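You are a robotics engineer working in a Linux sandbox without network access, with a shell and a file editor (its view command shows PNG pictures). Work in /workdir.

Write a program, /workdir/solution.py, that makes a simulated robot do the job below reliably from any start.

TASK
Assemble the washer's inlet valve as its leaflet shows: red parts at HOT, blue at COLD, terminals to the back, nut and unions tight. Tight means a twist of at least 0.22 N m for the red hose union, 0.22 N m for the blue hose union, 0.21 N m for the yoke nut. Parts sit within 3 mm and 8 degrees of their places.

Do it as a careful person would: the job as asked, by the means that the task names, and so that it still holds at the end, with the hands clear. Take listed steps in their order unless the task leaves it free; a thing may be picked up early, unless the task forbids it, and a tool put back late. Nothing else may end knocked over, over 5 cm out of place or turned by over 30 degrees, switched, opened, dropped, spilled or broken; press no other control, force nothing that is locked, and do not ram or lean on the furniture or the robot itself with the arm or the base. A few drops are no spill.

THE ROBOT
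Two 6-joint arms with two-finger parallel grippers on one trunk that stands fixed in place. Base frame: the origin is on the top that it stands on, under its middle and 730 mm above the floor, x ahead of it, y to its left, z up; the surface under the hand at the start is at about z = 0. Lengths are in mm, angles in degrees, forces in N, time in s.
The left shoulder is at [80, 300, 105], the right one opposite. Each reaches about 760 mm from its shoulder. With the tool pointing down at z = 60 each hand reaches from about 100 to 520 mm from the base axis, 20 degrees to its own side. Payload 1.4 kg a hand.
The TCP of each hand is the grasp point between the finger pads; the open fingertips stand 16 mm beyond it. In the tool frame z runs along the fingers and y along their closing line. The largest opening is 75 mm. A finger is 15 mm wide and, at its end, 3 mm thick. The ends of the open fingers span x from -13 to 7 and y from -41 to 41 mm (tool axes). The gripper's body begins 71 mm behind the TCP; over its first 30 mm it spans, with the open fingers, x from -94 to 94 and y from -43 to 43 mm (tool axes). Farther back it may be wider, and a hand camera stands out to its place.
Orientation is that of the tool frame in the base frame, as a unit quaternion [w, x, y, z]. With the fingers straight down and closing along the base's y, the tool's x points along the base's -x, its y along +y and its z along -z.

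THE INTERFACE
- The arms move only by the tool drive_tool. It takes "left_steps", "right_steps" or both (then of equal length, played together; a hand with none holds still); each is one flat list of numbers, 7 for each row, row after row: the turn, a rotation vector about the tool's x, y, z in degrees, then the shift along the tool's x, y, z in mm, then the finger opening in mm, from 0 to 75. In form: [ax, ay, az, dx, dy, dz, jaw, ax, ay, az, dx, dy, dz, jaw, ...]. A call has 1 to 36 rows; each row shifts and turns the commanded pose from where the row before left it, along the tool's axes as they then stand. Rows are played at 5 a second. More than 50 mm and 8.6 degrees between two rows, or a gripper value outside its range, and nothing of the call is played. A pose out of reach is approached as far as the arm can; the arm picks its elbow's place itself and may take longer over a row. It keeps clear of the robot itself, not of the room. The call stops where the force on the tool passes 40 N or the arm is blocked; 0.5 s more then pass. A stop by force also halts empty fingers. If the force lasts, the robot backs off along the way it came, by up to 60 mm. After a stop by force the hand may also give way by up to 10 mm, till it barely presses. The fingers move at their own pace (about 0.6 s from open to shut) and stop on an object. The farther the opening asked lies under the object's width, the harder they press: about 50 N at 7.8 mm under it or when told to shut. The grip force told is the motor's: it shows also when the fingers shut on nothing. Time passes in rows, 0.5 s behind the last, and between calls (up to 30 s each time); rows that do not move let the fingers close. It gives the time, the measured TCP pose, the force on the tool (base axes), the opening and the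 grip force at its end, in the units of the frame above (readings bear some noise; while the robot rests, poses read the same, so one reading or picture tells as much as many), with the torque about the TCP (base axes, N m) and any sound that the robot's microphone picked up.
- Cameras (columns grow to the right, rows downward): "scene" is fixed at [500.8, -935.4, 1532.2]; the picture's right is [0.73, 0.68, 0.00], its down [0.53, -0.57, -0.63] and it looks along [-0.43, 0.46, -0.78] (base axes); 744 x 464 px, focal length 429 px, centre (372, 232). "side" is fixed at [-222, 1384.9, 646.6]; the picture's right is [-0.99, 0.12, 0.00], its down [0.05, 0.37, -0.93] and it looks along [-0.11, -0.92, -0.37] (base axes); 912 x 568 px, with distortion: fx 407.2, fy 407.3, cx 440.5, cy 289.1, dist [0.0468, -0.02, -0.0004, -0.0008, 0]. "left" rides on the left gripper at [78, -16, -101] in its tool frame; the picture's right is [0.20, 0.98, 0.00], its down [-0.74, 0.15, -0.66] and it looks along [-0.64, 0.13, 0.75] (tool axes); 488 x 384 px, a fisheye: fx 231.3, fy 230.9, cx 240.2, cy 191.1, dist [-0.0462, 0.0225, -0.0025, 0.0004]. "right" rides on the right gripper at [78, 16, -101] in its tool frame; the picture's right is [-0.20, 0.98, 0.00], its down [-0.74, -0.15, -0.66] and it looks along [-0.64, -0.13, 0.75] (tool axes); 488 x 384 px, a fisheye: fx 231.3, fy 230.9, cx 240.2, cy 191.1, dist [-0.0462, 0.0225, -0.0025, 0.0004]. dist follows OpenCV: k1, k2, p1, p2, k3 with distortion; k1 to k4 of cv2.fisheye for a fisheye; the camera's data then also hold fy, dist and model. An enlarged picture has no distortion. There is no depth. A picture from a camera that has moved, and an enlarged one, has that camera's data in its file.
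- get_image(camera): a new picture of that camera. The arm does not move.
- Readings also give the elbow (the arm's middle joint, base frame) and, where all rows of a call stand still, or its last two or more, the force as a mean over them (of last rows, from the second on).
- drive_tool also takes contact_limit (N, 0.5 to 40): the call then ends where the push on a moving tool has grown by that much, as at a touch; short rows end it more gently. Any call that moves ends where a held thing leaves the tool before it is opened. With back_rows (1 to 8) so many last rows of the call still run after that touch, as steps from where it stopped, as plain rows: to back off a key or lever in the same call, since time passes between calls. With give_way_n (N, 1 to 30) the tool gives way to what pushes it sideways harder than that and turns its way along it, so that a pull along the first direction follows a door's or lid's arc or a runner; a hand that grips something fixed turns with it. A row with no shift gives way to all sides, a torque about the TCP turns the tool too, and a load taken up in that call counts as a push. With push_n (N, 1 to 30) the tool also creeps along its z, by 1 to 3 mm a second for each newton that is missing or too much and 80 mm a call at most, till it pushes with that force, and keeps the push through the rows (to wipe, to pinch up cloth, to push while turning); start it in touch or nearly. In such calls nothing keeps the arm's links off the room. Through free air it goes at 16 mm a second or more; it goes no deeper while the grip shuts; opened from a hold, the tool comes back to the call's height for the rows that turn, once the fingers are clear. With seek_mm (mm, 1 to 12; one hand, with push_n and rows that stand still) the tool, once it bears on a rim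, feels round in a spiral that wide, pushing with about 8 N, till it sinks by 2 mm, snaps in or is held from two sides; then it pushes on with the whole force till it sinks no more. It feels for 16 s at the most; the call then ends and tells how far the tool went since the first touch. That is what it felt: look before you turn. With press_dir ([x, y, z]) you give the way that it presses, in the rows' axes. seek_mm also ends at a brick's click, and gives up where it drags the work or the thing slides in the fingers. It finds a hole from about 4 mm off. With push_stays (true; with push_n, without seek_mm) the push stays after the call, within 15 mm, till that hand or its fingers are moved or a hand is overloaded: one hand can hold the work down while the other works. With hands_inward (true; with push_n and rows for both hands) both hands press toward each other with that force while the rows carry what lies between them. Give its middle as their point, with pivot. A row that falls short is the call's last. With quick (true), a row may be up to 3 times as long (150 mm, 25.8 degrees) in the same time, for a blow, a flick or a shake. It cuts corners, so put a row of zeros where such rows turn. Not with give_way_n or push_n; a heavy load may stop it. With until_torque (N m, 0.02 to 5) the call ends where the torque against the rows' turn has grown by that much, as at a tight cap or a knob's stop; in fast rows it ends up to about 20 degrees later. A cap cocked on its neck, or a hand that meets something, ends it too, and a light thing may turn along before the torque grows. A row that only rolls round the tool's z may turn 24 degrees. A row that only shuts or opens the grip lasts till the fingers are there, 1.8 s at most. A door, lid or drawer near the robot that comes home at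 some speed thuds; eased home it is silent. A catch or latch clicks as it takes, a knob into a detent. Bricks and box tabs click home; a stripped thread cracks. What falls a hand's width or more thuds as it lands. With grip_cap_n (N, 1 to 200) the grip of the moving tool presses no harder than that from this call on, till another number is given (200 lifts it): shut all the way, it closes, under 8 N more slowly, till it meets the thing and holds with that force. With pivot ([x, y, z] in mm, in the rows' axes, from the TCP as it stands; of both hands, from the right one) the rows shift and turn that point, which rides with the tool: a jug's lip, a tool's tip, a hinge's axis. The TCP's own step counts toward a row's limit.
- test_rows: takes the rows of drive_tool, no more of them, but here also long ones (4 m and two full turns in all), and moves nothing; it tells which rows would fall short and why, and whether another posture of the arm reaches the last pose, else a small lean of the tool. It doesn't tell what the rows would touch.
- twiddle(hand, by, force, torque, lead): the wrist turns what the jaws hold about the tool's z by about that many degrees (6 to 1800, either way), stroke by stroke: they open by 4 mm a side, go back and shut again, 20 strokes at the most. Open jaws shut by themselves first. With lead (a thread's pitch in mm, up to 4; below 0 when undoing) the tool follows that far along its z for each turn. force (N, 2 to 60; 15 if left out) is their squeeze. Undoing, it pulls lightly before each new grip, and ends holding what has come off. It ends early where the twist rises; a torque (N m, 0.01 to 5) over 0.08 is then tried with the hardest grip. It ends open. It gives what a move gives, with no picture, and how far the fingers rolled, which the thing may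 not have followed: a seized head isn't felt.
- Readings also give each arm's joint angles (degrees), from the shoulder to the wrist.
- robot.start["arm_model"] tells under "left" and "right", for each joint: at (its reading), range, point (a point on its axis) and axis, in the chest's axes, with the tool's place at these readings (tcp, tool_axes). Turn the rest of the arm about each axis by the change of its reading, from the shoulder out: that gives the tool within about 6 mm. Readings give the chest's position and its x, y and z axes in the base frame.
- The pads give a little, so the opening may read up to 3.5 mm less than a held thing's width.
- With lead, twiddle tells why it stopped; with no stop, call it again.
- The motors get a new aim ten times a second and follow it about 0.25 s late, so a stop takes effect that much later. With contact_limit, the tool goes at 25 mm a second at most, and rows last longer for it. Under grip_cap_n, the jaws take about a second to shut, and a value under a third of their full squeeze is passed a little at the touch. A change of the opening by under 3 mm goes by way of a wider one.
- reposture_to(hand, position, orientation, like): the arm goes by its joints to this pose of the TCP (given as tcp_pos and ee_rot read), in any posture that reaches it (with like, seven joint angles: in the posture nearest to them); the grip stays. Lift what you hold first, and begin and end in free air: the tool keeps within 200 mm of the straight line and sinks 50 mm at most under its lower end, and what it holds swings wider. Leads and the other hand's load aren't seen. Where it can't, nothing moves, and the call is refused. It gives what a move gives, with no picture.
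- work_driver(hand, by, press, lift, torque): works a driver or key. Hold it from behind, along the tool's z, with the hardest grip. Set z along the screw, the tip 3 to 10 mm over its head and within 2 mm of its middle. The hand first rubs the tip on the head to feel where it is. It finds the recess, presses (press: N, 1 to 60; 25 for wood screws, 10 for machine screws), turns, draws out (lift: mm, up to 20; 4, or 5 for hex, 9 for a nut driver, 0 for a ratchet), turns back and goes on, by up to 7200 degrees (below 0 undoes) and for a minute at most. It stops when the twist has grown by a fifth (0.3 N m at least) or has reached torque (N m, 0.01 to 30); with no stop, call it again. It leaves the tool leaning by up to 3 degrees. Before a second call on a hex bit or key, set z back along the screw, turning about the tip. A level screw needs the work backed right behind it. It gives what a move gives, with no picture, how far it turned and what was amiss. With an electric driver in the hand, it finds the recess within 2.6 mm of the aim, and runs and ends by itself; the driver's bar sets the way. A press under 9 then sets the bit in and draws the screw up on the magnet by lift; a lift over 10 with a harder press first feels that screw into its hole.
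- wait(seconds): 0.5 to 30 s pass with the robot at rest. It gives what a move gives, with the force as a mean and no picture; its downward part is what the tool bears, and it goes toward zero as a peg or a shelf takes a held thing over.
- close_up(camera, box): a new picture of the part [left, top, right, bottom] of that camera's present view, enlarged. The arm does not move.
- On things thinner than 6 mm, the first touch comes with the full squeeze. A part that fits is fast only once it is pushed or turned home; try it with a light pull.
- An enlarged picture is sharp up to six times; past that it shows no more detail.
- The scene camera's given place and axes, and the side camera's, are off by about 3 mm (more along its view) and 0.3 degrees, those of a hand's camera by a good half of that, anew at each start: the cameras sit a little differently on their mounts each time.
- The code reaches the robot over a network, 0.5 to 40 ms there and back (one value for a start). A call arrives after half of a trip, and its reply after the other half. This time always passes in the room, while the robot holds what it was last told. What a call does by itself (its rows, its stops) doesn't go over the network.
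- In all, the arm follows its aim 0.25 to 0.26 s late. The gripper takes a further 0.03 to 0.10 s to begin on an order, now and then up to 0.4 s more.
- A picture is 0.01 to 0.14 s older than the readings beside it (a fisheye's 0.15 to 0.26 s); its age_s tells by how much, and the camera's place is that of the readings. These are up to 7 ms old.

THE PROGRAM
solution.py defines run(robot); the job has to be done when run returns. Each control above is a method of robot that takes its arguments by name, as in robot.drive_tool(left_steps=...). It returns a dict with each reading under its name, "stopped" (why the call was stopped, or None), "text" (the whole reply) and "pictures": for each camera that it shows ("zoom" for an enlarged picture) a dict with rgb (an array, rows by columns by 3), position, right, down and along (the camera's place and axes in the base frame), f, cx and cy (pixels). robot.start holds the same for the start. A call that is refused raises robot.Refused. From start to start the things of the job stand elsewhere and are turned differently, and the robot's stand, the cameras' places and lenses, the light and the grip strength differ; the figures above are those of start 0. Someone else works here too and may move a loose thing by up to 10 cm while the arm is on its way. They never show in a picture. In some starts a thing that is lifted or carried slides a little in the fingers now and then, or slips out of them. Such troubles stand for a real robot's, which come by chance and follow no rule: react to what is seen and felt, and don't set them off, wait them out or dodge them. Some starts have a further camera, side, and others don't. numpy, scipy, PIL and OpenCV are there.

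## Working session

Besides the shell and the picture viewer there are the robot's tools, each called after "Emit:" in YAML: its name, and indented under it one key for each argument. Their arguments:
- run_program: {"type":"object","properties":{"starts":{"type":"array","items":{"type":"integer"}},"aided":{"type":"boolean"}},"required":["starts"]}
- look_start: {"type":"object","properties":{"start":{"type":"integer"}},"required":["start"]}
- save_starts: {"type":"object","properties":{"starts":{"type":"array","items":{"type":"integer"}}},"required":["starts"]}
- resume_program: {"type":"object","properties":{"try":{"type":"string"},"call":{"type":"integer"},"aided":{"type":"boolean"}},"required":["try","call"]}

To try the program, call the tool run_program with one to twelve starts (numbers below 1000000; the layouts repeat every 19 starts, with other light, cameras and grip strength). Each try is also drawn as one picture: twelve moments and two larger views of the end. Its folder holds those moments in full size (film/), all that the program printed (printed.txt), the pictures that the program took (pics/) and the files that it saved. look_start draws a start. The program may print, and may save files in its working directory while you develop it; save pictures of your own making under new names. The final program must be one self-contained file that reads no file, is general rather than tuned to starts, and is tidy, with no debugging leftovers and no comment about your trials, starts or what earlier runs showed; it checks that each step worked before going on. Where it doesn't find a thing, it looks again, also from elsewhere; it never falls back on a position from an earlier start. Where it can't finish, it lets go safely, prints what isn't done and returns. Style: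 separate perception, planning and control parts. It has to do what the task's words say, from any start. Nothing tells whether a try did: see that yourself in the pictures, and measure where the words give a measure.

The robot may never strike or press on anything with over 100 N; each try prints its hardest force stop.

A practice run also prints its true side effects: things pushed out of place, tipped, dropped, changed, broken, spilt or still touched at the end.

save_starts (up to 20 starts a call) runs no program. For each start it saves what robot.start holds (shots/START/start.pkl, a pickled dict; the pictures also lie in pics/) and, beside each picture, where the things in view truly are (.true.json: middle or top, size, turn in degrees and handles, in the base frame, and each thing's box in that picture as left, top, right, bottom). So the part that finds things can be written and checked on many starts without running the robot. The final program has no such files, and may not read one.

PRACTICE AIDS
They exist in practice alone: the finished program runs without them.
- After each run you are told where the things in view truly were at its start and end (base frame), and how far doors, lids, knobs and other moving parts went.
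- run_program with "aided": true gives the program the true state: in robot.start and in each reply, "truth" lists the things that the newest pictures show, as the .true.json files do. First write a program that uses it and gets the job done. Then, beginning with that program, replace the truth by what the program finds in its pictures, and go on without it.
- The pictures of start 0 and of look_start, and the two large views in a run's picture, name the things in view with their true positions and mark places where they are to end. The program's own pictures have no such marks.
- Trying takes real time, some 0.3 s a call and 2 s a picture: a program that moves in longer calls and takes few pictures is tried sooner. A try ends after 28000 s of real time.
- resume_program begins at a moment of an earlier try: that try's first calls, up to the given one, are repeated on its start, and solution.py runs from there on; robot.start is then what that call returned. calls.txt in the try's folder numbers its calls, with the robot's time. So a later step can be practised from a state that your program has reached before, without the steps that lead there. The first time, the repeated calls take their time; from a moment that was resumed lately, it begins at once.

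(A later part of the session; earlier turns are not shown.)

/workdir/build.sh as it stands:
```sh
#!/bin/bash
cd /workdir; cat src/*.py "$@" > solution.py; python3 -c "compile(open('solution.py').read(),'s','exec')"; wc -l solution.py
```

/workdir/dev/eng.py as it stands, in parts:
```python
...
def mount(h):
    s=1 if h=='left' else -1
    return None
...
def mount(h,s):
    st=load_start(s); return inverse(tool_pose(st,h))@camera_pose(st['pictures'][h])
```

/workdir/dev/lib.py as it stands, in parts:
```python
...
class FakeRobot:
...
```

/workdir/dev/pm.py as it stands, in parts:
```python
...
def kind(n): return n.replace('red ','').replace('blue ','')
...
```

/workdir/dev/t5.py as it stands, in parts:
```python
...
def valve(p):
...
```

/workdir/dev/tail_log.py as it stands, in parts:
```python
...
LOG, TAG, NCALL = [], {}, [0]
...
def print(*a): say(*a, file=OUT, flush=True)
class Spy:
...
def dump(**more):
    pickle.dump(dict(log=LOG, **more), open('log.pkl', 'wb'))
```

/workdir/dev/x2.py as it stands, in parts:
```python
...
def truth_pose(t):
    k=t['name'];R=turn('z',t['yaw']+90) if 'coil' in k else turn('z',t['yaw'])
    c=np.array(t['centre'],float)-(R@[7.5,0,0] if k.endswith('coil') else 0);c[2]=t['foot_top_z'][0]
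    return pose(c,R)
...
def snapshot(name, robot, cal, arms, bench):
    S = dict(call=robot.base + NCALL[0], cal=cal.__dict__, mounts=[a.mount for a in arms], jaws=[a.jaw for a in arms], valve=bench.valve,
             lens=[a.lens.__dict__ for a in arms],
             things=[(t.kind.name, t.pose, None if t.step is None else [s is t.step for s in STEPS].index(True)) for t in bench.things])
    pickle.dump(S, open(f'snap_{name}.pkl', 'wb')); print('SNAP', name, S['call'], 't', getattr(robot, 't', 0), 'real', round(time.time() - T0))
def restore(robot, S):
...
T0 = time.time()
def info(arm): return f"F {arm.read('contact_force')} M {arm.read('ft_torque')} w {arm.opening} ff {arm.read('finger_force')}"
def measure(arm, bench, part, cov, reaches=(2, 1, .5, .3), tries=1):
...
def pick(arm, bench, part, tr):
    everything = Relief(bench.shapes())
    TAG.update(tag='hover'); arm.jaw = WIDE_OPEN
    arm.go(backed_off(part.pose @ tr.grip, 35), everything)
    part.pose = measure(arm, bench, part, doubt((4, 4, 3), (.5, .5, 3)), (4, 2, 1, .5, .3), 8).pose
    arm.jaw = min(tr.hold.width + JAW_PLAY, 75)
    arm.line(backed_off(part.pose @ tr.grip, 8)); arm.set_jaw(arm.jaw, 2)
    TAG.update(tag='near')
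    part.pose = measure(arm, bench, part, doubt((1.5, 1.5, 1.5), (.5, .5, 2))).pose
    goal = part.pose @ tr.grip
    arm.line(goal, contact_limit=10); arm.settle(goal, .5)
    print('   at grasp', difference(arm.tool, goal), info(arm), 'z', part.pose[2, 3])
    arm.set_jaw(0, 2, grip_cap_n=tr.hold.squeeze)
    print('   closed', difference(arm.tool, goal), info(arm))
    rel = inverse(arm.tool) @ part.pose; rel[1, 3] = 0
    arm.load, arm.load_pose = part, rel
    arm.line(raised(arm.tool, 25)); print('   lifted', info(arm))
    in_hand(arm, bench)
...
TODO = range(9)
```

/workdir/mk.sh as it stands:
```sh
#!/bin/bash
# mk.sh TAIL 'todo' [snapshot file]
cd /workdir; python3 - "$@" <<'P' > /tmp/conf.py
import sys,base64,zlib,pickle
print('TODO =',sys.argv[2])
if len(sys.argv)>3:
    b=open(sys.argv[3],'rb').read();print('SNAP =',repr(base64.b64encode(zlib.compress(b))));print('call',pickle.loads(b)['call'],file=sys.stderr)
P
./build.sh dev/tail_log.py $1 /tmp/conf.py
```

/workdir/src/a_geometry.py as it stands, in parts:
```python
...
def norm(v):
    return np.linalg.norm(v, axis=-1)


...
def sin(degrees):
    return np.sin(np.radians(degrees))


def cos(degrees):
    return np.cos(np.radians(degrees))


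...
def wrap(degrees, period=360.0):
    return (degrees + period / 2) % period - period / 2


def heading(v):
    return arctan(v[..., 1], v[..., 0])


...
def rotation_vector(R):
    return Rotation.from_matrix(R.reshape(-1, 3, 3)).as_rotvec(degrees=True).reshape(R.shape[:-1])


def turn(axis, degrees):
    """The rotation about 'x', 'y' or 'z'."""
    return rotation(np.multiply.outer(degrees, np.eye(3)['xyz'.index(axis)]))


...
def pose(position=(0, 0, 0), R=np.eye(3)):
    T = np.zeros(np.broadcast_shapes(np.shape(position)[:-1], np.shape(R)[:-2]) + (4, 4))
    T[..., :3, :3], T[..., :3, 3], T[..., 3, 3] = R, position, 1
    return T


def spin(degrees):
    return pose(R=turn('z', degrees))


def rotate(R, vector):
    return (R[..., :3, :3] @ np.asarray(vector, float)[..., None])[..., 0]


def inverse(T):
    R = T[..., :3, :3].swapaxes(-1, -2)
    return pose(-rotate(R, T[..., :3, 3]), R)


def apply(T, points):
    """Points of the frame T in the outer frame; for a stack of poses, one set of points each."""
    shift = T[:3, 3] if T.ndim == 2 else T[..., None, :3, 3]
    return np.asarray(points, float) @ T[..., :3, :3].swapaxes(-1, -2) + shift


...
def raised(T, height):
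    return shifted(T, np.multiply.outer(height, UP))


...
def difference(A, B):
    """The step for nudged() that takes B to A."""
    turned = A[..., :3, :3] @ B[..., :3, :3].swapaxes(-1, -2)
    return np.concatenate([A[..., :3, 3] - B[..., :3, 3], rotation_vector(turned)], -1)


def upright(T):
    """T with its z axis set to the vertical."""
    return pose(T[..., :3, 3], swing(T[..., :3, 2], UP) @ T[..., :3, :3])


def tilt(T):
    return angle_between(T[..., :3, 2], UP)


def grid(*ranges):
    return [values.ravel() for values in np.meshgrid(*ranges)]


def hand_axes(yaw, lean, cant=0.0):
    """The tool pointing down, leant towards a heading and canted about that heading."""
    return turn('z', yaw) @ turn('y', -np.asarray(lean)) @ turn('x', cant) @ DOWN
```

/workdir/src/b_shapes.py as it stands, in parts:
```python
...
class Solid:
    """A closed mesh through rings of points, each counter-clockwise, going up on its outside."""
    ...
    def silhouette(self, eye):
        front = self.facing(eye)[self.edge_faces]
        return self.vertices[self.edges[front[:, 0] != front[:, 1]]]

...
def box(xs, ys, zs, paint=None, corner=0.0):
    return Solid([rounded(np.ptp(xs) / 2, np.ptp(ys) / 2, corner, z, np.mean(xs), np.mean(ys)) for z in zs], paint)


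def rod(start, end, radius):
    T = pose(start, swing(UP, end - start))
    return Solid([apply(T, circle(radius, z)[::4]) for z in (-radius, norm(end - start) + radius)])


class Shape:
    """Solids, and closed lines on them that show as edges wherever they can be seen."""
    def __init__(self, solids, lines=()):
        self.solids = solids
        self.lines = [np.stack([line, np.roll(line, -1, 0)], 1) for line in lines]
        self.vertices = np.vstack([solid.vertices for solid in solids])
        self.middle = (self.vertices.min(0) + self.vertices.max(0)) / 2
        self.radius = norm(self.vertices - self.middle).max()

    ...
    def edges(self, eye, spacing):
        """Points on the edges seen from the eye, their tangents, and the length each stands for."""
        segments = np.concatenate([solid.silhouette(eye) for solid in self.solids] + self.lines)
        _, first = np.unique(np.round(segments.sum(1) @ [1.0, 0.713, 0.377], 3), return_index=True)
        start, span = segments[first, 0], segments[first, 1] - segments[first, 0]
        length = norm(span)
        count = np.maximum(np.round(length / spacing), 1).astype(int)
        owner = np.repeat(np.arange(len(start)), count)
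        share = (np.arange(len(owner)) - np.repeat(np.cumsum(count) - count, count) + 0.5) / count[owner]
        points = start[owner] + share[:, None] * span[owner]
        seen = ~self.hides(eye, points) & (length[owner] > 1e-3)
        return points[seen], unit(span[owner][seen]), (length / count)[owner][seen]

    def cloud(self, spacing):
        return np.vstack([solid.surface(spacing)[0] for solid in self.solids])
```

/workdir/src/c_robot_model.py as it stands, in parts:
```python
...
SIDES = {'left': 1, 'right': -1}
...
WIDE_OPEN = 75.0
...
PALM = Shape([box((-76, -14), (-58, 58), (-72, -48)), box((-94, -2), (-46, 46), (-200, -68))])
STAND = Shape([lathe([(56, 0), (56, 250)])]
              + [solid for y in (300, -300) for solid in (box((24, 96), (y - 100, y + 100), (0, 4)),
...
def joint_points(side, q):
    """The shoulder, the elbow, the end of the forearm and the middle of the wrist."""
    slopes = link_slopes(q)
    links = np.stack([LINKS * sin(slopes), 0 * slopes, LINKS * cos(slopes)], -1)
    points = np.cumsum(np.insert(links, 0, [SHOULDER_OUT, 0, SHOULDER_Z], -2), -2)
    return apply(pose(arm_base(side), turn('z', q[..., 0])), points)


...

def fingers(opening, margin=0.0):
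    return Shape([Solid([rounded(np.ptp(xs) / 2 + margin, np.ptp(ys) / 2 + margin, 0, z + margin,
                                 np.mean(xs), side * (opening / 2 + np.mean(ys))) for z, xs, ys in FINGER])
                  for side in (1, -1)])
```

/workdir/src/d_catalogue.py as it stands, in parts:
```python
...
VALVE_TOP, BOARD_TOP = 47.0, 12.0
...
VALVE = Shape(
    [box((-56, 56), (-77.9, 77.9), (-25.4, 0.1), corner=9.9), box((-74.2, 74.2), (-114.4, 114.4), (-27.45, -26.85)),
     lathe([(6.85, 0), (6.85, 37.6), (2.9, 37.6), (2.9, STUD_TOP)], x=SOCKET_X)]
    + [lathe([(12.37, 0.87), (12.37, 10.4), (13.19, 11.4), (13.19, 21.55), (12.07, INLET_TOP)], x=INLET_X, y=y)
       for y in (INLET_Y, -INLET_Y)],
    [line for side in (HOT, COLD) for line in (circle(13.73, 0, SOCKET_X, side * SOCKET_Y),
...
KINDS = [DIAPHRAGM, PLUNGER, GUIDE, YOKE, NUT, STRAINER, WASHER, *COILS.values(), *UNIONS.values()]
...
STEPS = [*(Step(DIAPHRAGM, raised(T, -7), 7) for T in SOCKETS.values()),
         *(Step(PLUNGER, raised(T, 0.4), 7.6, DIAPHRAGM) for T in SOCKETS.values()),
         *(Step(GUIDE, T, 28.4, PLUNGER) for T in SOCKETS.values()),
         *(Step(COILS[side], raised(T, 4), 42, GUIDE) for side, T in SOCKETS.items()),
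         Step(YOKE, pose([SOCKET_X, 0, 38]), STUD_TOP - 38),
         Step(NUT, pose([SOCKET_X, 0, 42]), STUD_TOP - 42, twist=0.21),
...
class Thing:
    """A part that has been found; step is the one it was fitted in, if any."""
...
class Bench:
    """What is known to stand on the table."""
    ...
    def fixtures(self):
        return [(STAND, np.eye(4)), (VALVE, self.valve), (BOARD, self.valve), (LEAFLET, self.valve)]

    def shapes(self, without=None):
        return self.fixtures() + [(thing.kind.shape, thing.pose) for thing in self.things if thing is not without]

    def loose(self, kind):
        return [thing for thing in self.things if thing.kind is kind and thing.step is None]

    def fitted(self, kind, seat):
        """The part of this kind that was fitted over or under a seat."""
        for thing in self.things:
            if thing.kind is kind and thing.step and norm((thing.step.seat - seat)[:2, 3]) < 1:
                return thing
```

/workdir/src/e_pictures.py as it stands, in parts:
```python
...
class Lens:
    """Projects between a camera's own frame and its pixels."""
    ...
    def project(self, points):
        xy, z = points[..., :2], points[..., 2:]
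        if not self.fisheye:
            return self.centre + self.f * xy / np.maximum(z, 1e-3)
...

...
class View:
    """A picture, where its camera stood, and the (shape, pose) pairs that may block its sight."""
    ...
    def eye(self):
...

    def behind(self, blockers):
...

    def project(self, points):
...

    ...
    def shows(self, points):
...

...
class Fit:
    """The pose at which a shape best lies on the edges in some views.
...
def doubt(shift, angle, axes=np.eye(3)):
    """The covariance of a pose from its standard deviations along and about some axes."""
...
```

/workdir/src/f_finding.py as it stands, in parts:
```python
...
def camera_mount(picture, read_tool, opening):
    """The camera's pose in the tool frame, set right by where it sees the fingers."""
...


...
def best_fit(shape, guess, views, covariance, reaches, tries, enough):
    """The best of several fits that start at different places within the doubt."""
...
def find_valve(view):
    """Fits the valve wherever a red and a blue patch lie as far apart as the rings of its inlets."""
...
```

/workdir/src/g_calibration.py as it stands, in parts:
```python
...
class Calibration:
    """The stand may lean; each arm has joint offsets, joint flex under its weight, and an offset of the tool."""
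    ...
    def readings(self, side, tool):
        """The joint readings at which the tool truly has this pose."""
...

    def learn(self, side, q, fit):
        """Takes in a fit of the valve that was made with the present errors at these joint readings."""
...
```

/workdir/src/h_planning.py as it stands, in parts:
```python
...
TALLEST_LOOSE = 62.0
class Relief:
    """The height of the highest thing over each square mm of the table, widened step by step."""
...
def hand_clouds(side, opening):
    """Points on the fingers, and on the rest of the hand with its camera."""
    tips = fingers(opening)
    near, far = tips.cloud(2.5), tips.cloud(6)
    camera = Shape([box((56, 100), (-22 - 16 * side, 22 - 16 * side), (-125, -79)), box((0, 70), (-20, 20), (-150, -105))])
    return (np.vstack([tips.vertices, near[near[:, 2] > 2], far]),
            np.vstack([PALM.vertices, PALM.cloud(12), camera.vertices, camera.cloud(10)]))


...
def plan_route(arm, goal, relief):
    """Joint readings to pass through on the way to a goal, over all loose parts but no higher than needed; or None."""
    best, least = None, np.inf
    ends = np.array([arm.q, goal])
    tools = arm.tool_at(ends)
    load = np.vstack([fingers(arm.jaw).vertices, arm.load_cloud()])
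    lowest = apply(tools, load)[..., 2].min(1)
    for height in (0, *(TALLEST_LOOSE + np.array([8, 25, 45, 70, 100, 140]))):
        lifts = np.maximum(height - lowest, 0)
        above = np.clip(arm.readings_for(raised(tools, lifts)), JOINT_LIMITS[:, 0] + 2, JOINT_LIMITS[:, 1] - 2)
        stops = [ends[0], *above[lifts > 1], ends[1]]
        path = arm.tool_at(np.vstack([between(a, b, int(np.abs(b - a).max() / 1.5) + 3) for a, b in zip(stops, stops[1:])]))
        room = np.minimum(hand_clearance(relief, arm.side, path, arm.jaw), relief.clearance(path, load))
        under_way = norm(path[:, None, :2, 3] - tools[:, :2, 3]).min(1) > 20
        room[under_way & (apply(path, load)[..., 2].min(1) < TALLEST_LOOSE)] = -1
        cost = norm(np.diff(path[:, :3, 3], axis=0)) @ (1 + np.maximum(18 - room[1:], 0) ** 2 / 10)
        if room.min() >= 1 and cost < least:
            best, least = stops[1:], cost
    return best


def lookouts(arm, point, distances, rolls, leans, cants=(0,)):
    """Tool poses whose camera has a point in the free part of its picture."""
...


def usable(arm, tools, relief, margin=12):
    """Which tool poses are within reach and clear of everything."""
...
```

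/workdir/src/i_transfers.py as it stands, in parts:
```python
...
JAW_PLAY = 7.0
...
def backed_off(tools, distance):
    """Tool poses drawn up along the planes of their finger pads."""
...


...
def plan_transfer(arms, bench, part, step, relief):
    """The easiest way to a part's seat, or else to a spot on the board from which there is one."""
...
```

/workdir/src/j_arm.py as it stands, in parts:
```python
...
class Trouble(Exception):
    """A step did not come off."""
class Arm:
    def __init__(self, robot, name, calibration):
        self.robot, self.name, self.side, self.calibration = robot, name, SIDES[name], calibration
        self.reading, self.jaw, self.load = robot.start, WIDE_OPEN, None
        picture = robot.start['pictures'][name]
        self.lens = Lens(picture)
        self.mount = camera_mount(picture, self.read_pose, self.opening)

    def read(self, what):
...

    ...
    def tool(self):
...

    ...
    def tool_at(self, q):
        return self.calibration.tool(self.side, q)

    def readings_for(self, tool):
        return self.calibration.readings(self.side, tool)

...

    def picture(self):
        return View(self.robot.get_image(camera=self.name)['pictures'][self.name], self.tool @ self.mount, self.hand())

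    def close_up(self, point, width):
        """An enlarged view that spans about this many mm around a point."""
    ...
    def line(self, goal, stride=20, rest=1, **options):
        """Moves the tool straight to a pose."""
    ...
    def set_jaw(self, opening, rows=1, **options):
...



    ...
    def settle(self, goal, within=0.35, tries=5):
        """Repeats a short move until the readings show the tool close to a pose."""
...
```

View /tmp/m.png

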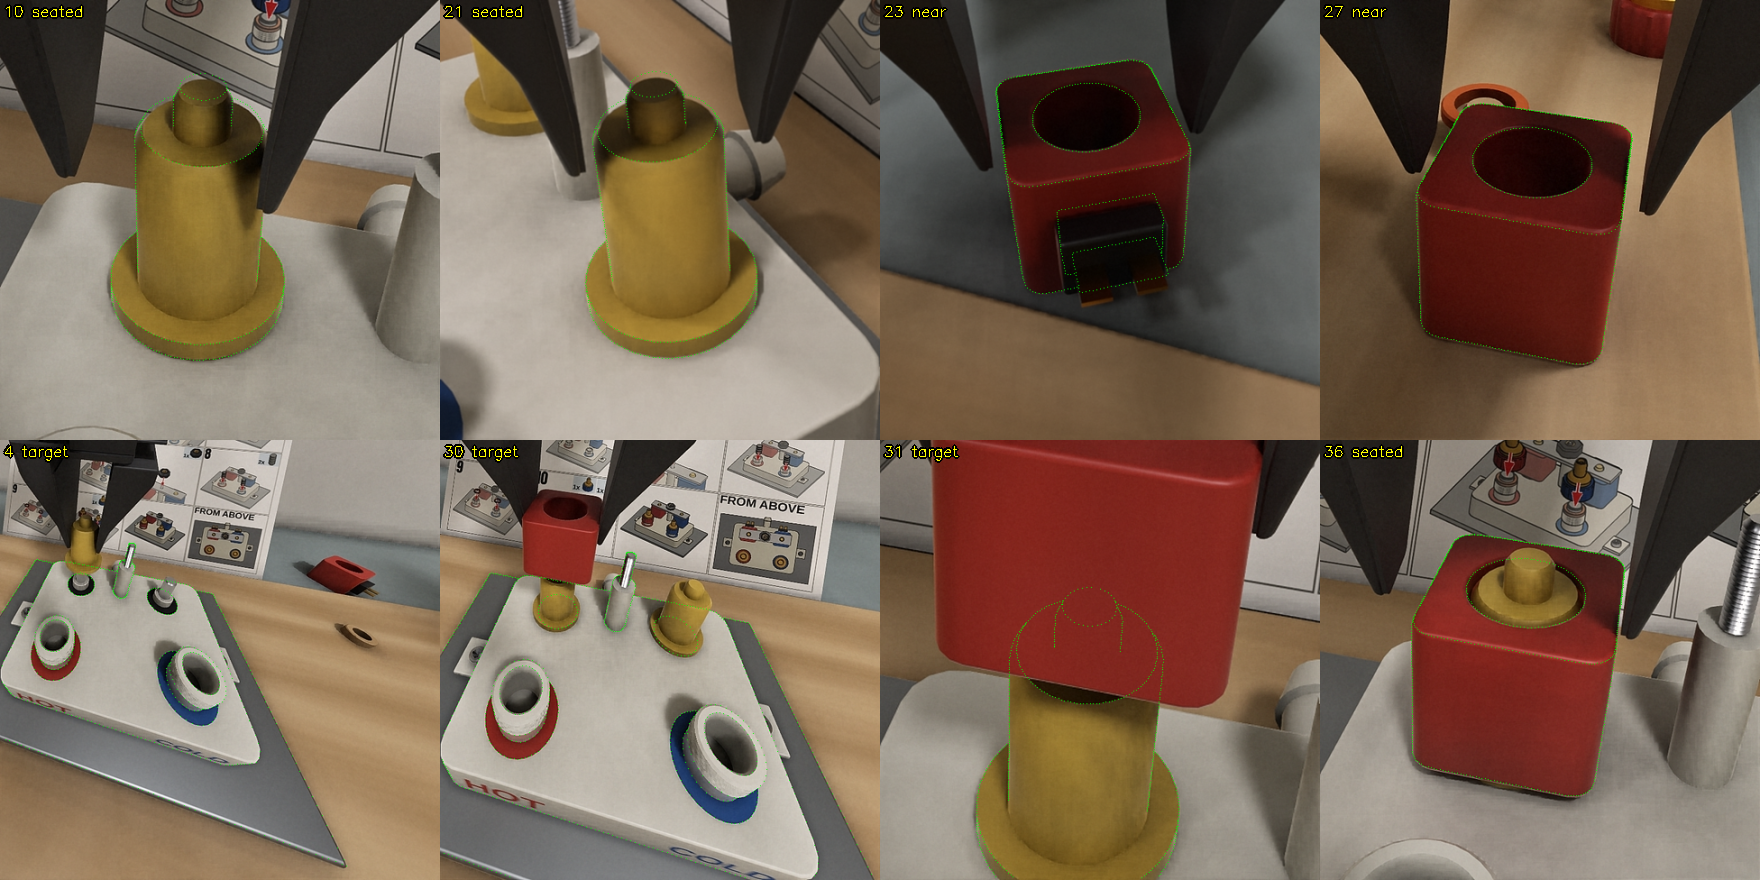

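```bash
cd /workdir; export OMP_NUM_THREADS=1 OPENBLAS_NUM_THREADS=1
python3 - <<'E'
p='/workdir/src/b_shapes.py';s=open(p).read()
s=s.replace('''        self.solids = solids
        self.lines = [np.stack([line, np.roll(line, -1, 0)], 1) for line in lines]
''','''        self.solids, self.lines = solids, lines
''')
s=s.replace('''        segments = np.concatenate([solid.silhouette(eye) for solid in self.solids] + self.lines)
''','''        segments = np.concatenate([solid.silhouette(eye) for solid in self.solids]
                                  + [np.stack([line, np.roll(line, -1, 0)], 1) for line in self.lines])
''')
s=s.rstrip()+'''


def combined(placed):
    """One shape out of several (shape, pose) pairs."""
    return Shape([Solid(apply(T, solid.rings)) for shape, T in placed for solid in shape.solids],
                 [apply(T, line) for shape, T in placed for line in shape.lines])


'''
open(p,'w').write(s)
p='/workdir/src/c_robot_model.py';s=open(p).read()
s=s.replace('''STAND = Shape(''','''CAMERAS = {side: Shape([box((56, 100), (-22 - 16 * side, 22 - 16 * side), (-125, -79)), box((0, 70), (-20, 20), (-150, -105))])
           for side in SIDES.values()}
STAND = Shape(''')
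s=s.replace('''def fingers(opening''','''def links(side, q):
    points = joint_points(side, q)
    return Shape([rod(a, b, 40) for a, b in zip(points, points[1:])])


def fingers(opening''')
open(p,'w').write(s)
p='/workdir/src/d_catalogue.py';s=open(p).read()
s=s.replace('''    def loose(self, kind):''','''    def assembly(self, without=None):
        """The valve with the parts on it, in its own frame."""
        return combined([(VALVE, np.eye(4))] + [(thing.kind.shape, inverse(self.valve) @ thing.pose)
                                                for thing in self.things if thing.step and thing is not without])

    def loose(self, kind):''')
open(p,'w').write(s)
p='/workdir/src/h_planning.py';s=open(p).read()
s=s.replace('''    camera = Shape([box((56, 100), (-22 - 16 * side, 22 - 16 * side), (-125, -79)), box((0, 70), (-20, 20), (-150, -105))])
''','')
s=s.replace("camera.vertices, camera.cloud(10)","CAMERAS[side].vertices, CAMERAS[side].cloud(10)")
s=s.replace('''        room[under_way & (apply(path, load)[..., 2].min(1) < TALLEST_LOOSE)] = -1
''','''        room[under_way & ((room < 3) | (apply(path, load)[..., 2].min(1) < TALLEST_LOOSE))] = -1
''')
s=s.replace("if room.min() >= 1 and cost < least:","if room.min() >= min(room[0], 0) and room[under_way].min(initial=0) >= 0 and cost < least:")
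s=s.rstrip()+'''


def watch_post(arm, valve, relief):
    """A tool pose from which an arm sees the seats from its own side and leaves the valve to the other."""
    distance, bearing, rise, yaw, lean, cant = grid([300, 340, 380, 420], [50, 60], [30, 38], range(-10, 60, 10),
                                                    [0, 15, 30], [-20, 0, 20])
    eyes = apply(valve, distance[:, None] * np.c_[-cos(bearing) * cos(rise), arm.side * sin(bearing) * cos(rise), sin(rise)])
    R = hand_axes(heading(valve[:3, 0]) - arm.side * yaw, lean, cant)
    tools = pose(eyes - rotate(R, arm.mount[:3, 3]), R)
    seats = apply(valve, np.column_stack(grid([-55, 55], [-70, 0, 70], [0, 70])))
    hand = apply(inverse(valve) @ tools, np.vstack([PALM.vertices, fingers(arm.jaw).vertices]))
    apart = (arm.side * hand[..., 1]).min(1)
    good = usable(arm, tools, relief, 18) & arm.sees(tools, seats) & (apart > 175)
    cost = distance - 0.5 * np.minimum(apart, 220) + 0.3 * np.abs(cant) - bearing + rise
    return tools[np.argmin(np.where(good, cost, np.inf))] if good.any() else None


'''
open(p,'w').write(s)
p='/workdir/src/j_arm.py';s=open(p).read()
s=s.replace('''        self.lens = Lens(picture)
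        self.mount = camera_mount(picture, self.read_pose, self.opening)
''','''        self.first_picture, self.lens = picture, Lens(picture)
        self.mount = camera_mount(picture, self.read_pose, self.opening)
        self.correction = np.eye(4)
''')
s=s.replace("return self.calibration.tool(self.side, q)","return self.correction @ self.calibration.tool(self.side, q)")
s=s.replace("return self.calibration.readings(self.side, tool)","return self.calibration.readings(self.side, inverse(self.correction) @ tool)")
s=s.replace('''    def picture(self):''','''    def body(self):
        return self.hand() + [(CAMERAS[self.side], self.tool), (links(self.side, self.q), np.eye(4))]

    def sees(self, tools, points):
        """From which tool poses all the points are in the picture, clear of the fingers."""
        view = View(self.first_picture, self.mount, [(fingers(self.jaw, margin=2), np.eye(4)), (PALM, np.eye(4))])
        return view.shows(apply(inverse(tools), points).reshape(-1, 3)).reshape(len(tools), -1).all(1)

    def picture(self):''')
open(p,'w').write(s)
E
cat > /tmp/a.py <<'E'
import sys; sys.path.insert(0,'/workdir/dev')
from lib import *
cal=Calibration();arms=[Arm(FakeRobot(0),h,cal) for h in SIDES]
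for x in (369,419):
  for y in (-80,20,120):
    b=Bench(pose([x,y,47]));rel=Relief(b.shapes())
    for a in arms:
      for a.jaw in (0,):
        t=time.time();T=watch_post(a,b.valve,rel)
        if T is None: print(x,y,a.name,None);continue
        e=apply(inverse(b.valve),(T@a.mount)[:3,3])
        print(x,y,a.name,a.jaw,'eye',e.round(),norm(e).round(),'tcp',T[:3,3].round(),'q',a.readings_for(T).round(),a.lens.project(apply(inverse(T@a.mount),b.valve[:3,3])).round(),round(time.time()-t,2))
E
python3 /tmp/a.py
```

```text
369 -80 left 0 eye [-134.  232.  209.] 340.0 tcp [315. 134. 156.] q [-20.   8.  91.  73.  19. -21.] [117. 116.] 0.09
369 -80 right 0 eye [-134. -232.  209.] 340.0 tcp [ 335. -294.  184.] q [-10.  -0.  93.  76. -23. -11.] [348.  72.] 0.07
369 20 left 0 eye [-134.  232.  209.] 340.0 tcp [315. 234. 156.] q [-2.  6. 94. 80. 20. -2.] [117. 116.] 0.07
369 20 right 0 eye [-134. -232.  209.] 340.0 tcp [ 312. -194.  160.] q [ 10.   5.  93.  78. -20.  10.] [362. 116.] 0.06
369 120 left 0 eye [-134.  232.  209.] 340.0 tcp [338. 334. 180.] q [18.  4. 90. 79. 24. 19.] [131.  72.] 0.06
369 120 right 0 eye [-134. -232.  209.] 340.0 tcp [312. -94. 160.] q [ 27.  11.  87.  73. -18.  28.] [362. 116.] 0.06
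419 -80 left 0 eye [-134.  232.  209.] 340.0 tcp [365. 134. 156.] q [-17.  19.  77.  77.  19. -18.] [117. 116.] 0.07
419 -80 right 0 eye [-134. -232.  209.] 340.0 tcp [ 385. -294.  184.] q [ -9.  11.  81.  77. -22.  -9.] [348.  72.] 0.06
419 20 left 0 eye [-134.  232.  209.] 340.0 tcp [365. 234. 156.] q [-2. 17. 80. 82. 20. -2.] [117. 116.] 0.07
419 20 right 0 eye [-134. -232.  209.] 340.0 tcp [ 362. -194.  160.] q [  8.  17.  80.  81. -20.   9.] [362. 116.] 0.06
419 120 left 0 eye [-134.  232.  209.] 340.0 tcp [388. 334. 180.] q [15. 14. 77. 80. 23. 16.] [131.  72.] 0.06
419 120 right 0 eye [-134. -232.  209.] 340.0 tcp [362. -94. 160.] q [ 23.  22.  73.  77. -19.  25.] [362. 116.] 0.06
```

```bash
cd /workdir; export OMP_NUM_THREADS=1 OPENBLAS_NUM_THREADS=1
cat > dev/x3.py <<'E'
import os, base64, zlib
T0 = time.time()
def kind_named(n): return [k for k in KINDS if k.name==n][0]
def truth_pose(t):
    k=t['name'];R=turn('z',t['yaw']+90) if 'coil' in k else turn('z',t['yaw'])
    c=np.array(t['centre'],float)-(R@[7.5,0,0] if k.endswith('coil') else 0);c[2]=t['foot_top_z'][0]
    return pose(c,R)
def varied(arm, tools, count):
    q = arm.readings_for(tools); chosen = [np.argmin(norm(q - arm.q))]
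    while len(chosen) < count:
        chosen.append(np.argmax(norm(q[:, None] - q[chosen]).min(1)))
    out, here = [], arm.q
    while chosen:
        i = min(chosen, key=lambda i: norm(q[i] - here)); chosen.remove(i); out.append(tools[i]); here = q[i]
    return out
def info(arm): return f"F {arm.read('contact_force')} M {arm.read('ft_torque')} w {arm.opening} ff {arm.read('finger_force')}"
class Job:
    def __init__(self, robot):
        self.robot = robot; self.cal = Calibration(); self.arms = [Arm(robot, h, self.cal) for h in SIDES]; self.bench = None
        self.posts = {}
    def other(self, arm): return self.arms[arm is self.arms[0]]
    def go(self, arm, tool):
        arm.go(tool, Relief((self.bench.shapes(arm.load) if self.bench else [(STAND, np.eye(4))]) + self.other(arm).body()))
    def park(self, arm):
        q = np.array([arm.side * 25, -20, 105, 70, 0, 0.])
        if norm(arm.q - q) > 8: self.go(arm, arm.tool_at(q))
    def watch(self, arm):
        arm.jaw = 10
        T = watch_post(arm, self.bench.valve, Relief(self.bench.fixtures()))
        if norm(difference(T, arm.tool)) > 10: self.go(arm, T)
    def opening(self):
        cal = self.cal; TAG.update(tag='valve')
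        for arm in self.arms:
            self.go(arm, lookouts(arm, np.array([400, 20, VALVE_TOP]), [330], [0], [18])[0])
            f = find_valve(arm.picture()); cal.learn(arm.side, arm.q, f)
            self.bench = Bench(cal.valve)
            tools = lookouts(arm, cal.valve[:3, 3], [200, 240, 290], [-70, -35, 0, 35, 70], [0, 12, 25], [-20, 0, 20])
            tools = tools[usable(arm, tools, Relief(self.bench.shapes()), 18) & (tools[:, 2, 3] > 135)]
            for T in varied(arm, tools, 7):
                self.go(arm, T)
                f = best_fit(VALVE, cal.valve, [arm.close_up(cal.valve[:3, 3], 230)], doubt(5, 1.5), (8, 4, 2, 1, .6), 12, 0.6)
                LOG[-1].update(fits=[('valve', f.pose)])
                if f.score > 0.5: cal.learn(arm.side, arm.q, f)
            print(cal.valve[:3, 3], heading(cal.valve[:3, 0]), rotation_vector(cal.stand[:3, :3]), cal.errors[arm.side][:6])
            self.park(arm)
        self.bench = bench = Bench(cal.valve); seen = self.robot.seen
        v = [t for t in seen.values() if 'valve body' in t['name']][0]
        W = cal.valve @ inverse(pose([v['centre'][0] - 3., v['centre'][1], VALVE_TOP]))
        bench.things = [Thing(kind_named(t['name']), W @ truth_pose(t)) for t in seen.values() if 'valve' not in t['name']]
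        print(len(bench.things))
    def snapshot(self, name):
        pic = lambda a: dict(a.first_picture, rgb=np.zeros_like(a.first_picture['rgb']))
        S = dict(call=self.robot.base + NCALL[0], cal=self.cal.__dict__, valve=self.bench.valve,
                 arms=[dict(mount=a.mount, jaw=a.jaw, correction=a.correction, first_picture=pic(a), held=self.bench.things.index(a.load) if a.load else None, load_pose=getattr(a, 'load_pose', None)) for a in self.arms],
                 things=[(t.kind.name, t.pose, None if t.step is None else [s is t.step for s in STEPS].index(True)) for t in self.bench.things])
        pickle.dump(S, open(f'snap_{name}.pkl', 'wb')); print('SNAP', name, S['call'], 't', getattr(self.robot, 't', 0), 'real', round(time.time() - T0), 'cpu', round(time.process_time()))
    @staticmethod
    def restore(robot, S):
        self = Job.__new__(Job); self.robot = robot; self.cal = Calibration(); self.cal.__dict__.update(S['cal']); self.arms = []; robot.base = S['call']
        self.bench = Bench(S['valve'])
        for n, T, i in S['things']:
            t = Thing(kind_named(n), T); t.step = None if i is None else STEPS[i]; self.bench.things.append(t)
        for name, d in zip(SIDES, S['arms']):
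            a = Arm.__new__(Arm); a.robot, a.name, a.side, a.calibration, a.reading = robot, name, SIDES[name], self.cal, robot.start
            a.__dict__.update(d); a.lens = Lens(a.first_picture); a.load = None if d['held'] is None else self.bench.things[d['held']]; self.arms.append(a)
        return self
    def measure(self, arm, part, cov, reaches=(2, 1, .5, .3), tries=1):
        v = arm.close_up(part.middle, part.kind.shape.radius * 2.6).behind(self.bench.shapes(part))
        f = best_fit(part.kind.shape, part.pose, [v], cov / 4, reaches, tries, .7)
        LOG[-1].update(fits=[(part.kind.name, f.pose)])
        print('   fit', TAG['tag'], round(f.score, 2), difference(f.pose, part.pose))
        return f
    def both(self, worker, part, cov):
        bench = self.bench; views = []; assembly = bench.assembly(part); fits = []
        for arm in (worker, self.other(worker)):
            v = arm.close_up(part.middle, max(110 if arm is worker else 150, part.kind.shape.radius * 2.4)).behind(self.other(arm).body())
            f = Fit(assembly, bench.valve, [v.behind([(part.kind.shape, part.pose)])], doubt(1.5, .3), (3, 1.5, .8, .5))
            C = bench.valve @ inverse(f.pose); fits.append((round(f.score, 2), difference(f.pose, bench.valve)))
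            arm.correction = C @ arm.correction; v.camera = C @ v.camera
            LOG[-1].update(tool=arm.tool, pair=NCALL[0] - (arm is not worker), worker=arm is worker, held=worker.load is part, assembly=[(t.kind.name, t.pose) for t in bench.things if t.step and t is not part])
            if worker.load is part: part.pose = worker.tool @ worker.load_pose
            v.blockers = worker.body() + self.other(worker).body() + [(assembly, bench.valve)]; views.append(v)
        f = Fit(part.kind.shape, part.pose, views, cov, (2, 1, .5, .3))
        for e in LOG[-2:]: e.update(fits=[(part.kind.name, f.pose), ('valve', bench.valve)])
        print('   anchors', *fits[0], *fits[1]); print('   both', TAG['tag'], round(f.score, 2), difference(f.pose, part.pose))
        part.pose = f.pose
        if worker.load is part: worker.load_pose = inverse(worker.tool) @ part.pose
    def pick(self, arm, part, tr):
        TAG.update(tag='hover'); arm.jaw = WIDE_OPEN; arm.correction = np.eye(4)
        self.go(arm, backed_off(part.pose @ tr.grip, 35))
        part.pose = self.measure(arm, part, doubt((4, 4, 3), (.3, .3, 3)), (4, 2, 1, .5, .3), 8).pose
        arm.jaw = min(tr.hold.width + JAW_PLAY, 75)
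        arm.line(backed_off(part.pose @ tr.grip, 6), rest=3)
        TAG.update(tag='near')
        part.pose = self.measure(arm, part, doubt((1., 1., 1.), (.2, .2, 2))).pose
        goal = part.pose @ tr.grip
        arm.line(goal, contact_limit=10); arm.settle(goal, .7)
        print('   at grasp', difference(arm.tool, goal), 'z', part.pose[2, 3])
        arm.set_jaw(0, 2, grip_cap_n=tr.hold.squeeze)
        rel = inverse(arm.tool) @ part.pose; rel[1, 3] = 0
        arm.load, arm.load_pose = part, rel
        arm.line(raised(arm.tool, 25)); print('   lifted', info(arm))
        self.in_hand(arm)
    def in_hand(self, arm):
        part = arm.load; part.pose = arm.tool @ arm.load_pose; TAG.update(tag='held')
        part.pose = self.measure(arm, part, doubt((.3, .2, .3), (.5, .7, .5), arm.tool), (1, .5, .3)).pose
        arm.load_pose = inverse(arm.tool) @ part.pose
    def seat_of(self, step):
        seat = self.bench.valve @ step.seat
        if step.onto:
            base = self.bench.fitted(step.onto, step.seat)
            seat[:2, 3] = apply(base.pose, [0, 0, base.kind.height])[:2]
        return seat
    def aimed(self, arm, seat):
        rel = inverse(seat) @ upright(arm.tool @ arm.load_pose)
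        a = heading(rel[:3, 0]); p = arm.load.kind.period
        return seat @ spin(a if p < 90 else a - wrap(a, p)) @ inverse(arm.load_pose)
    def release(self, arm, hold):
        arm.set_jaw(hold.width + JAW_PLAY, 2, grip_cap_n=200); arm.load = None
    def press_in(self, arm, part, step):
        seat = self.seat_of(step); level = step.entry
        for k in range(5):
            TAG.update(tag='aim'); self.both(arm, part, doubt(1.5, 1.5))
            goal = self.aimed(arm, seat)
            if k and difference(part.pose, seat)[2] < step.drop + 1.5: return True
            arm.settle(raised(goal, level + 2.5)); print('   above', difference(arm.tool, goal))
            if step.twist: return True
            stop = arm.line(raised(goal, step.drop - 4 * (step.drop == 0)), stride=4, contact_limit=8)
            d = difference(arm.tool, goal); print('   down', d, info(arm)); level = d[2]
            if d[2] < step.drop + 1.5: return True
    def install(self, step):
        bench = self.bench; seat = bench.valve @ step.seat
        part = min(bench.loose(step.kind), key=lambda t: norm(t.middle - seat[:3, 3] - [0, step.seat[1, 3] * 5, 0]))
        for k in range(3):
            relief = Relief(bench.shapes(part)); tr = plan_transfer(self.arms, bench, part, step, relief); arm = tr.arm; other = self.other(arm)
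            print('==', step.kind.name, arm.name, tr.final, 'lean', round(180 - tilt(tr.grip)), arm.readings_for(tr.goal @ tr.grip).round())
            if not tr.final or (part.middle - bench.valve[:3, 3])[1] * other.side > 20: self.park(other)
            else: self.watch(other)
            self.pick(arm, part, tr)
            if tr.final: break
            self.go(arm, raised(tr.goal @ inverse(arm.load_pose), 10)); self.in_hand(arm); goal = tr.goal @ inverse(arm.load_pose)
            arm.line(raised(goal, -5), stride=3, contact_limit=6); print('   staged', difference(arm.tool, goal), info(arm))
            part.pose = tr.goal; self.release(arm, tr.hold); arm.line(raised(arm.tool, 30))
        self.go(arm, raised(tr.goal @ inverse(arm.load_pose), step.entry - step.drop + 7)); self.watch(other)
        if not self.press_in(arm, part, step): raise Trouble('not in')
        if step.twist:
            self.snapshot('screw%d' % [s is step for s in STEPS].index(True)); self.screw(arm, part, step)
        self.release(arm, tr.hold); part.pose = self.seat_of(step) @ inverse(self.aimed_spin(arm, step)) if 0 else self.seat_of(step)
        arm.line(raised(arm.tool, step.entry - step.drop + 8))
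        TAG.update(tag='seated'); self.both(arm, part, doubt((1.5, 1.5, 1.5 + step.drop / 4), 3)); part.step = step
        print('   seated at', difference(part.pose, seat))
    def screw(self, arm, part, step):
        raise Trouble('screw')
def experiment(robot):
    if SNAP: job = Job.restore(robot, pickle.loads(zlib.decompress(base64.b64decode(SNAP))))
    else:
        job = Job(robot); job.opening(); job.snapshot('open')
    for i in TODO:
        if callable(i): i(job)
        else: job.install(STEPS[i]); job.snapshot(i)
def run(robot):
    try: experiment(Spy(robot))
    except Exception: print(traceback.format_exc())
    dump()
SNAP = None
E
./mk.sh dev/x3.py 'range(10)'
```

```text
1256 solution.py
```

Emit:
run_program:
  starts: [5,12,4]
  aided: true

```text
start 5: the program ran to its end; ended at 345 s after 318 calls; force stops 0; side effects: iv nut is still touched; picture: runs/016_start5/film.png
truly, at the start (base frame, mm): diaphragm middle [172.0, 203.0, 20.0], turned 45.0 degrees; plunger middle [312.0, 455.0, 26.0], turned 177.0 degrees; plunger guide middle [295.0, 287.0, 35.0], turned -127.0 degrees; red coil middle [521.0, -253.0, 17.0], turned 119.0 degrees; strainer middle [481.0, 439.0, 28.0], turned -52.0 degrees; hose washer middle [239.0, 260.0, 22.0], turned -90.0 degrees; diaphragm middle [141.0, -66.0, 8.0], turned -53.0 degrees; plunger middle [409.0, -207.0, 26.0], turned -38.0 degrees; plunger guide middle [396.0, -265.0, 35.0], turned -112.0 degrees; blue coil middle [262.0, 408.0, 29.0], turned -84.0 degrees; strainer middle [173.0, 100.0, 28.0], turned -62.0 degrees; coil yoke middle [229.0, 145.0, 22.0], turned -90.0 degrees; red hose union middle [192.0, -209.0, 35.0], turned -175.0 degrees; blue hose union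 middle [341.0, 395.0, 35.0], turned -61.0 degrees; yoke nut middle [244.0, 30.0, 21.0], turned -151.0 degrees; valve body middle [372.0, 70.0, 60.0], turned -90.0 degrees
truly, at the end (base frame, mm): diaphragm middle [399.0, 111.0, 48.0], turned 123.0 degrees; plunger middle [400.0, 111.0, 62.0], turned 150.0 degrees; plunger guide middle [399.0, 111.0, 71.0], turned -119.0 degrees; red coil middle [407.0, 111.0, 69.0], turned -89.0 degrees; strainer middle [481.0, 439.0, 28.0], turned -52.0 degrees; hose washer middle [239.0, 260.0, 22.0], turned -90.0 degrees; diaphragm middle [398.0, 30.0, 48.0], turned -101.0 degrees; plunger middle [398.0, 30.0, 62.0], turned -45.0 degrees; plunger guide middle [398.0, 30.0, 71.0], turned -73.0 degrees; blue coil middle [405.0, 30.0, 69.0], turned -90.0 degrees; strainer middle [173.0, 100.0, 28.0], turned -62.0 degrees; hose washer middle [239.0, -120.0, 22.0], turned -90.0 degrees; coil yoke middle [399.0, 70.0, 89.0], turned -91.0 degrees; red hose union middle [192.0, -209.0, 35.0], turned -175.0 degrees; blue hose union middle [346.0, 446.0, 35.0], turned -60.0 degrees; yoke nut middle [400.0, 68.0, 119.0], turned -179.0 degrees

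start 12: the program ran to its end; ended at 24 s after 19 calls; force stops 0; side effects: none; picture: runs/016_start12/film.png
truly, at the start (base frame, mm): diaphragm middle [330.0, 328.0, 20.0], turned 116.0 degrees; plunger middle [367.0, 183.0, 26.0], turned 169.0 degrees; plunger guide middle [394.0, 364.0, 35.0], turned -109.0 degrees; red coil middle [468.0, -249.0, 29.0], turned -130.0 degrees; strainer middle [484.0, 332.0, 28.0], turned 120.0 degrees; hose washer middle [239.0, 210.0, 22.0], turned -90.0 degrees; diaphragm middle [354.0, -379.0, 20.0], turned 18.0 degrees; plunger middle [368.0, -327.0, 26.0], turned -175.0 degrees; plunger guide middle [229.0, -298.0, 35.0], turned -14.0 degrees; blue coil middle [316.0, 404.0, 29.0], turned 126.0 degrees; strainer middle [231.0, -34.0, 28.0], turned 167.0 degrees; hose washer middle [239.0, -170.0, 22.0], turned -90.0 degrees; coil yoke middle [229.0, 95.0, 22.0], turned -90.0 degrees; red hose union middle [201.0, -235.0, 35.0], turned 10.0 degrees; blue hose union middle [192.0, 356.0, 35.0], turned 28.0 degrees; yoke nut middle [169.0, -32.0, 21.0], turned -35.0 degrees
truly, at the end (base frame, mm): diaphragm middle [330.0, 328.0, 20.0], turned 116.0 degrees; plunger middle [367.0, 183.0, 26.0], turned 169.0 degrees; plunger guide middle [394.0, 364.0, 35.0], turned -109.0 degrees; red coil middle [468.0, -249.0, 29.0], turned -130.0 degrees; strainer middle [484.0, 332.0, 28.0], turned 120.0 degrees; hose washer middle [239.0, 210.0, 22.0], turned -90.0 degrees; diaphragm middle [354.0, -379.0, 20.0], turned 18.0 degrees; plunger middle [368.0, -327.0, 26.0], turned -175.0 degrees; plunger guide middle [229.0, -298.0, 35.0], turned -14.0 degrees; blue coil middle [316.0, 404.0, 29.0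], turned 126.0 degrees; strainer middle [231.0, -34.0, 28.0], turned 167.0 degrees; hose washer middle [239.0, -170.0, 22.0], turned -90.0 degrees; coil yoke middle [229.0, 95.0, 22.0], turned -90.0 degrees; red hose union middle [201.0, -235.0, 35.0], turned 10.0 degrees; blue hose union middle [192.0, 356.0, 35.0], turned 28.0 degrees; yoke nut middle [169.0, -32.0, 21.0], turned -35.0 degrees

start 4: the program ran to its end; ended at 2 s after 2 calls; force stops 0; side effects: none; picture: runs/016_start4/film.png
truly, at the start (base frame, mm): diaphragm middle [226.0, 158.0, 20.0], turned 113.0 degrees; plunger middle [299.0, 161.0, 26.0], turned -87.0 degrees; plunger guide middle [537.0, 300.0, 35.0], turned -112.0 degrees; red coil middle [189.0, -215.0, 17.0], turned -65.0 degrees; strainer middle [201.0, 39.0, 16.0], turned 8.0 degrees; hose washer middle [289.0, 110.0, 22.0], turned -90.0 degrees; diaphragm middle [535.0, -369.0, 20.0], turned -168.0 degrees; plunger middle [528.0, -205.0, 26.0], turned 36.0 degrees; plunger guide middle [300.0, -416.0, 35.0], turned -30.0 degrees; blue coil middle [439.0, 328.0, 29.0], turned 129.0 degrees; strainer middle [217.0, -101.0, 28.0], turned -53.0 degrees; hose washer middle [289.0, -270.0, 22.0], turned -90.0 degrees; coil yoke middle [279.0, -5.0, 22.0], turned -90.0 degrees; red hose union middle [364.0, -405.0, 35.0], turned -70.0 degrees; blue hose union middle [252.0, 229.0, 35.0], turned 88.0 degrees; yoke nut middle [313.0, -155.0, 21.0], turned -105.0 degrees
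truly, at the end (base frame, mm): diaphragm middle [226.0, 158.0, 20.0], turned 113.0 degrees; plunger middle [299.0, 161.0, 26.0], turned -87.0 degrees; plunger guide middle [537.0, 300.0, 35.0], turned -112.0 degrees; red coil middle [189.0, -215.0, 17.0], turned -65.0 degrees; strainer middle [201.0, 39.0, 16.0], turned 8.0 degrees; hose washer middle [289.0, 110.0, 22.0], turned -90.0 degrees; diaphragm middle [535.0, -369.0, 20.0], turned -168.0 degrees; plunger middle [528.0, -205.0, 26.0], turned 36.0 degrees; plunger guide middle [300.0, -416.0, 35.0], turned -30.0 degrees; blue coil middle [439.0, 328.0, 29.0], turned 129.0 degrees; strainer middle [217.0, -101.0, 28.0], turned -53.0 degrees; hose washer middle [289.0, -270.0, 22.0], turned -90.0 degrees; coil yoke middle [279.0, -5.0, 22.0], turned -90.0 degrees; red hose union middle [364.0, -405.0, 35.0], turned -70.0 degrees; blue hose union middle [252.0, 229.0, 35.0], turned 88.0 degrees; yoke nut middle [313.0, -155.0, 21.0], turned -105.0 degrees
```

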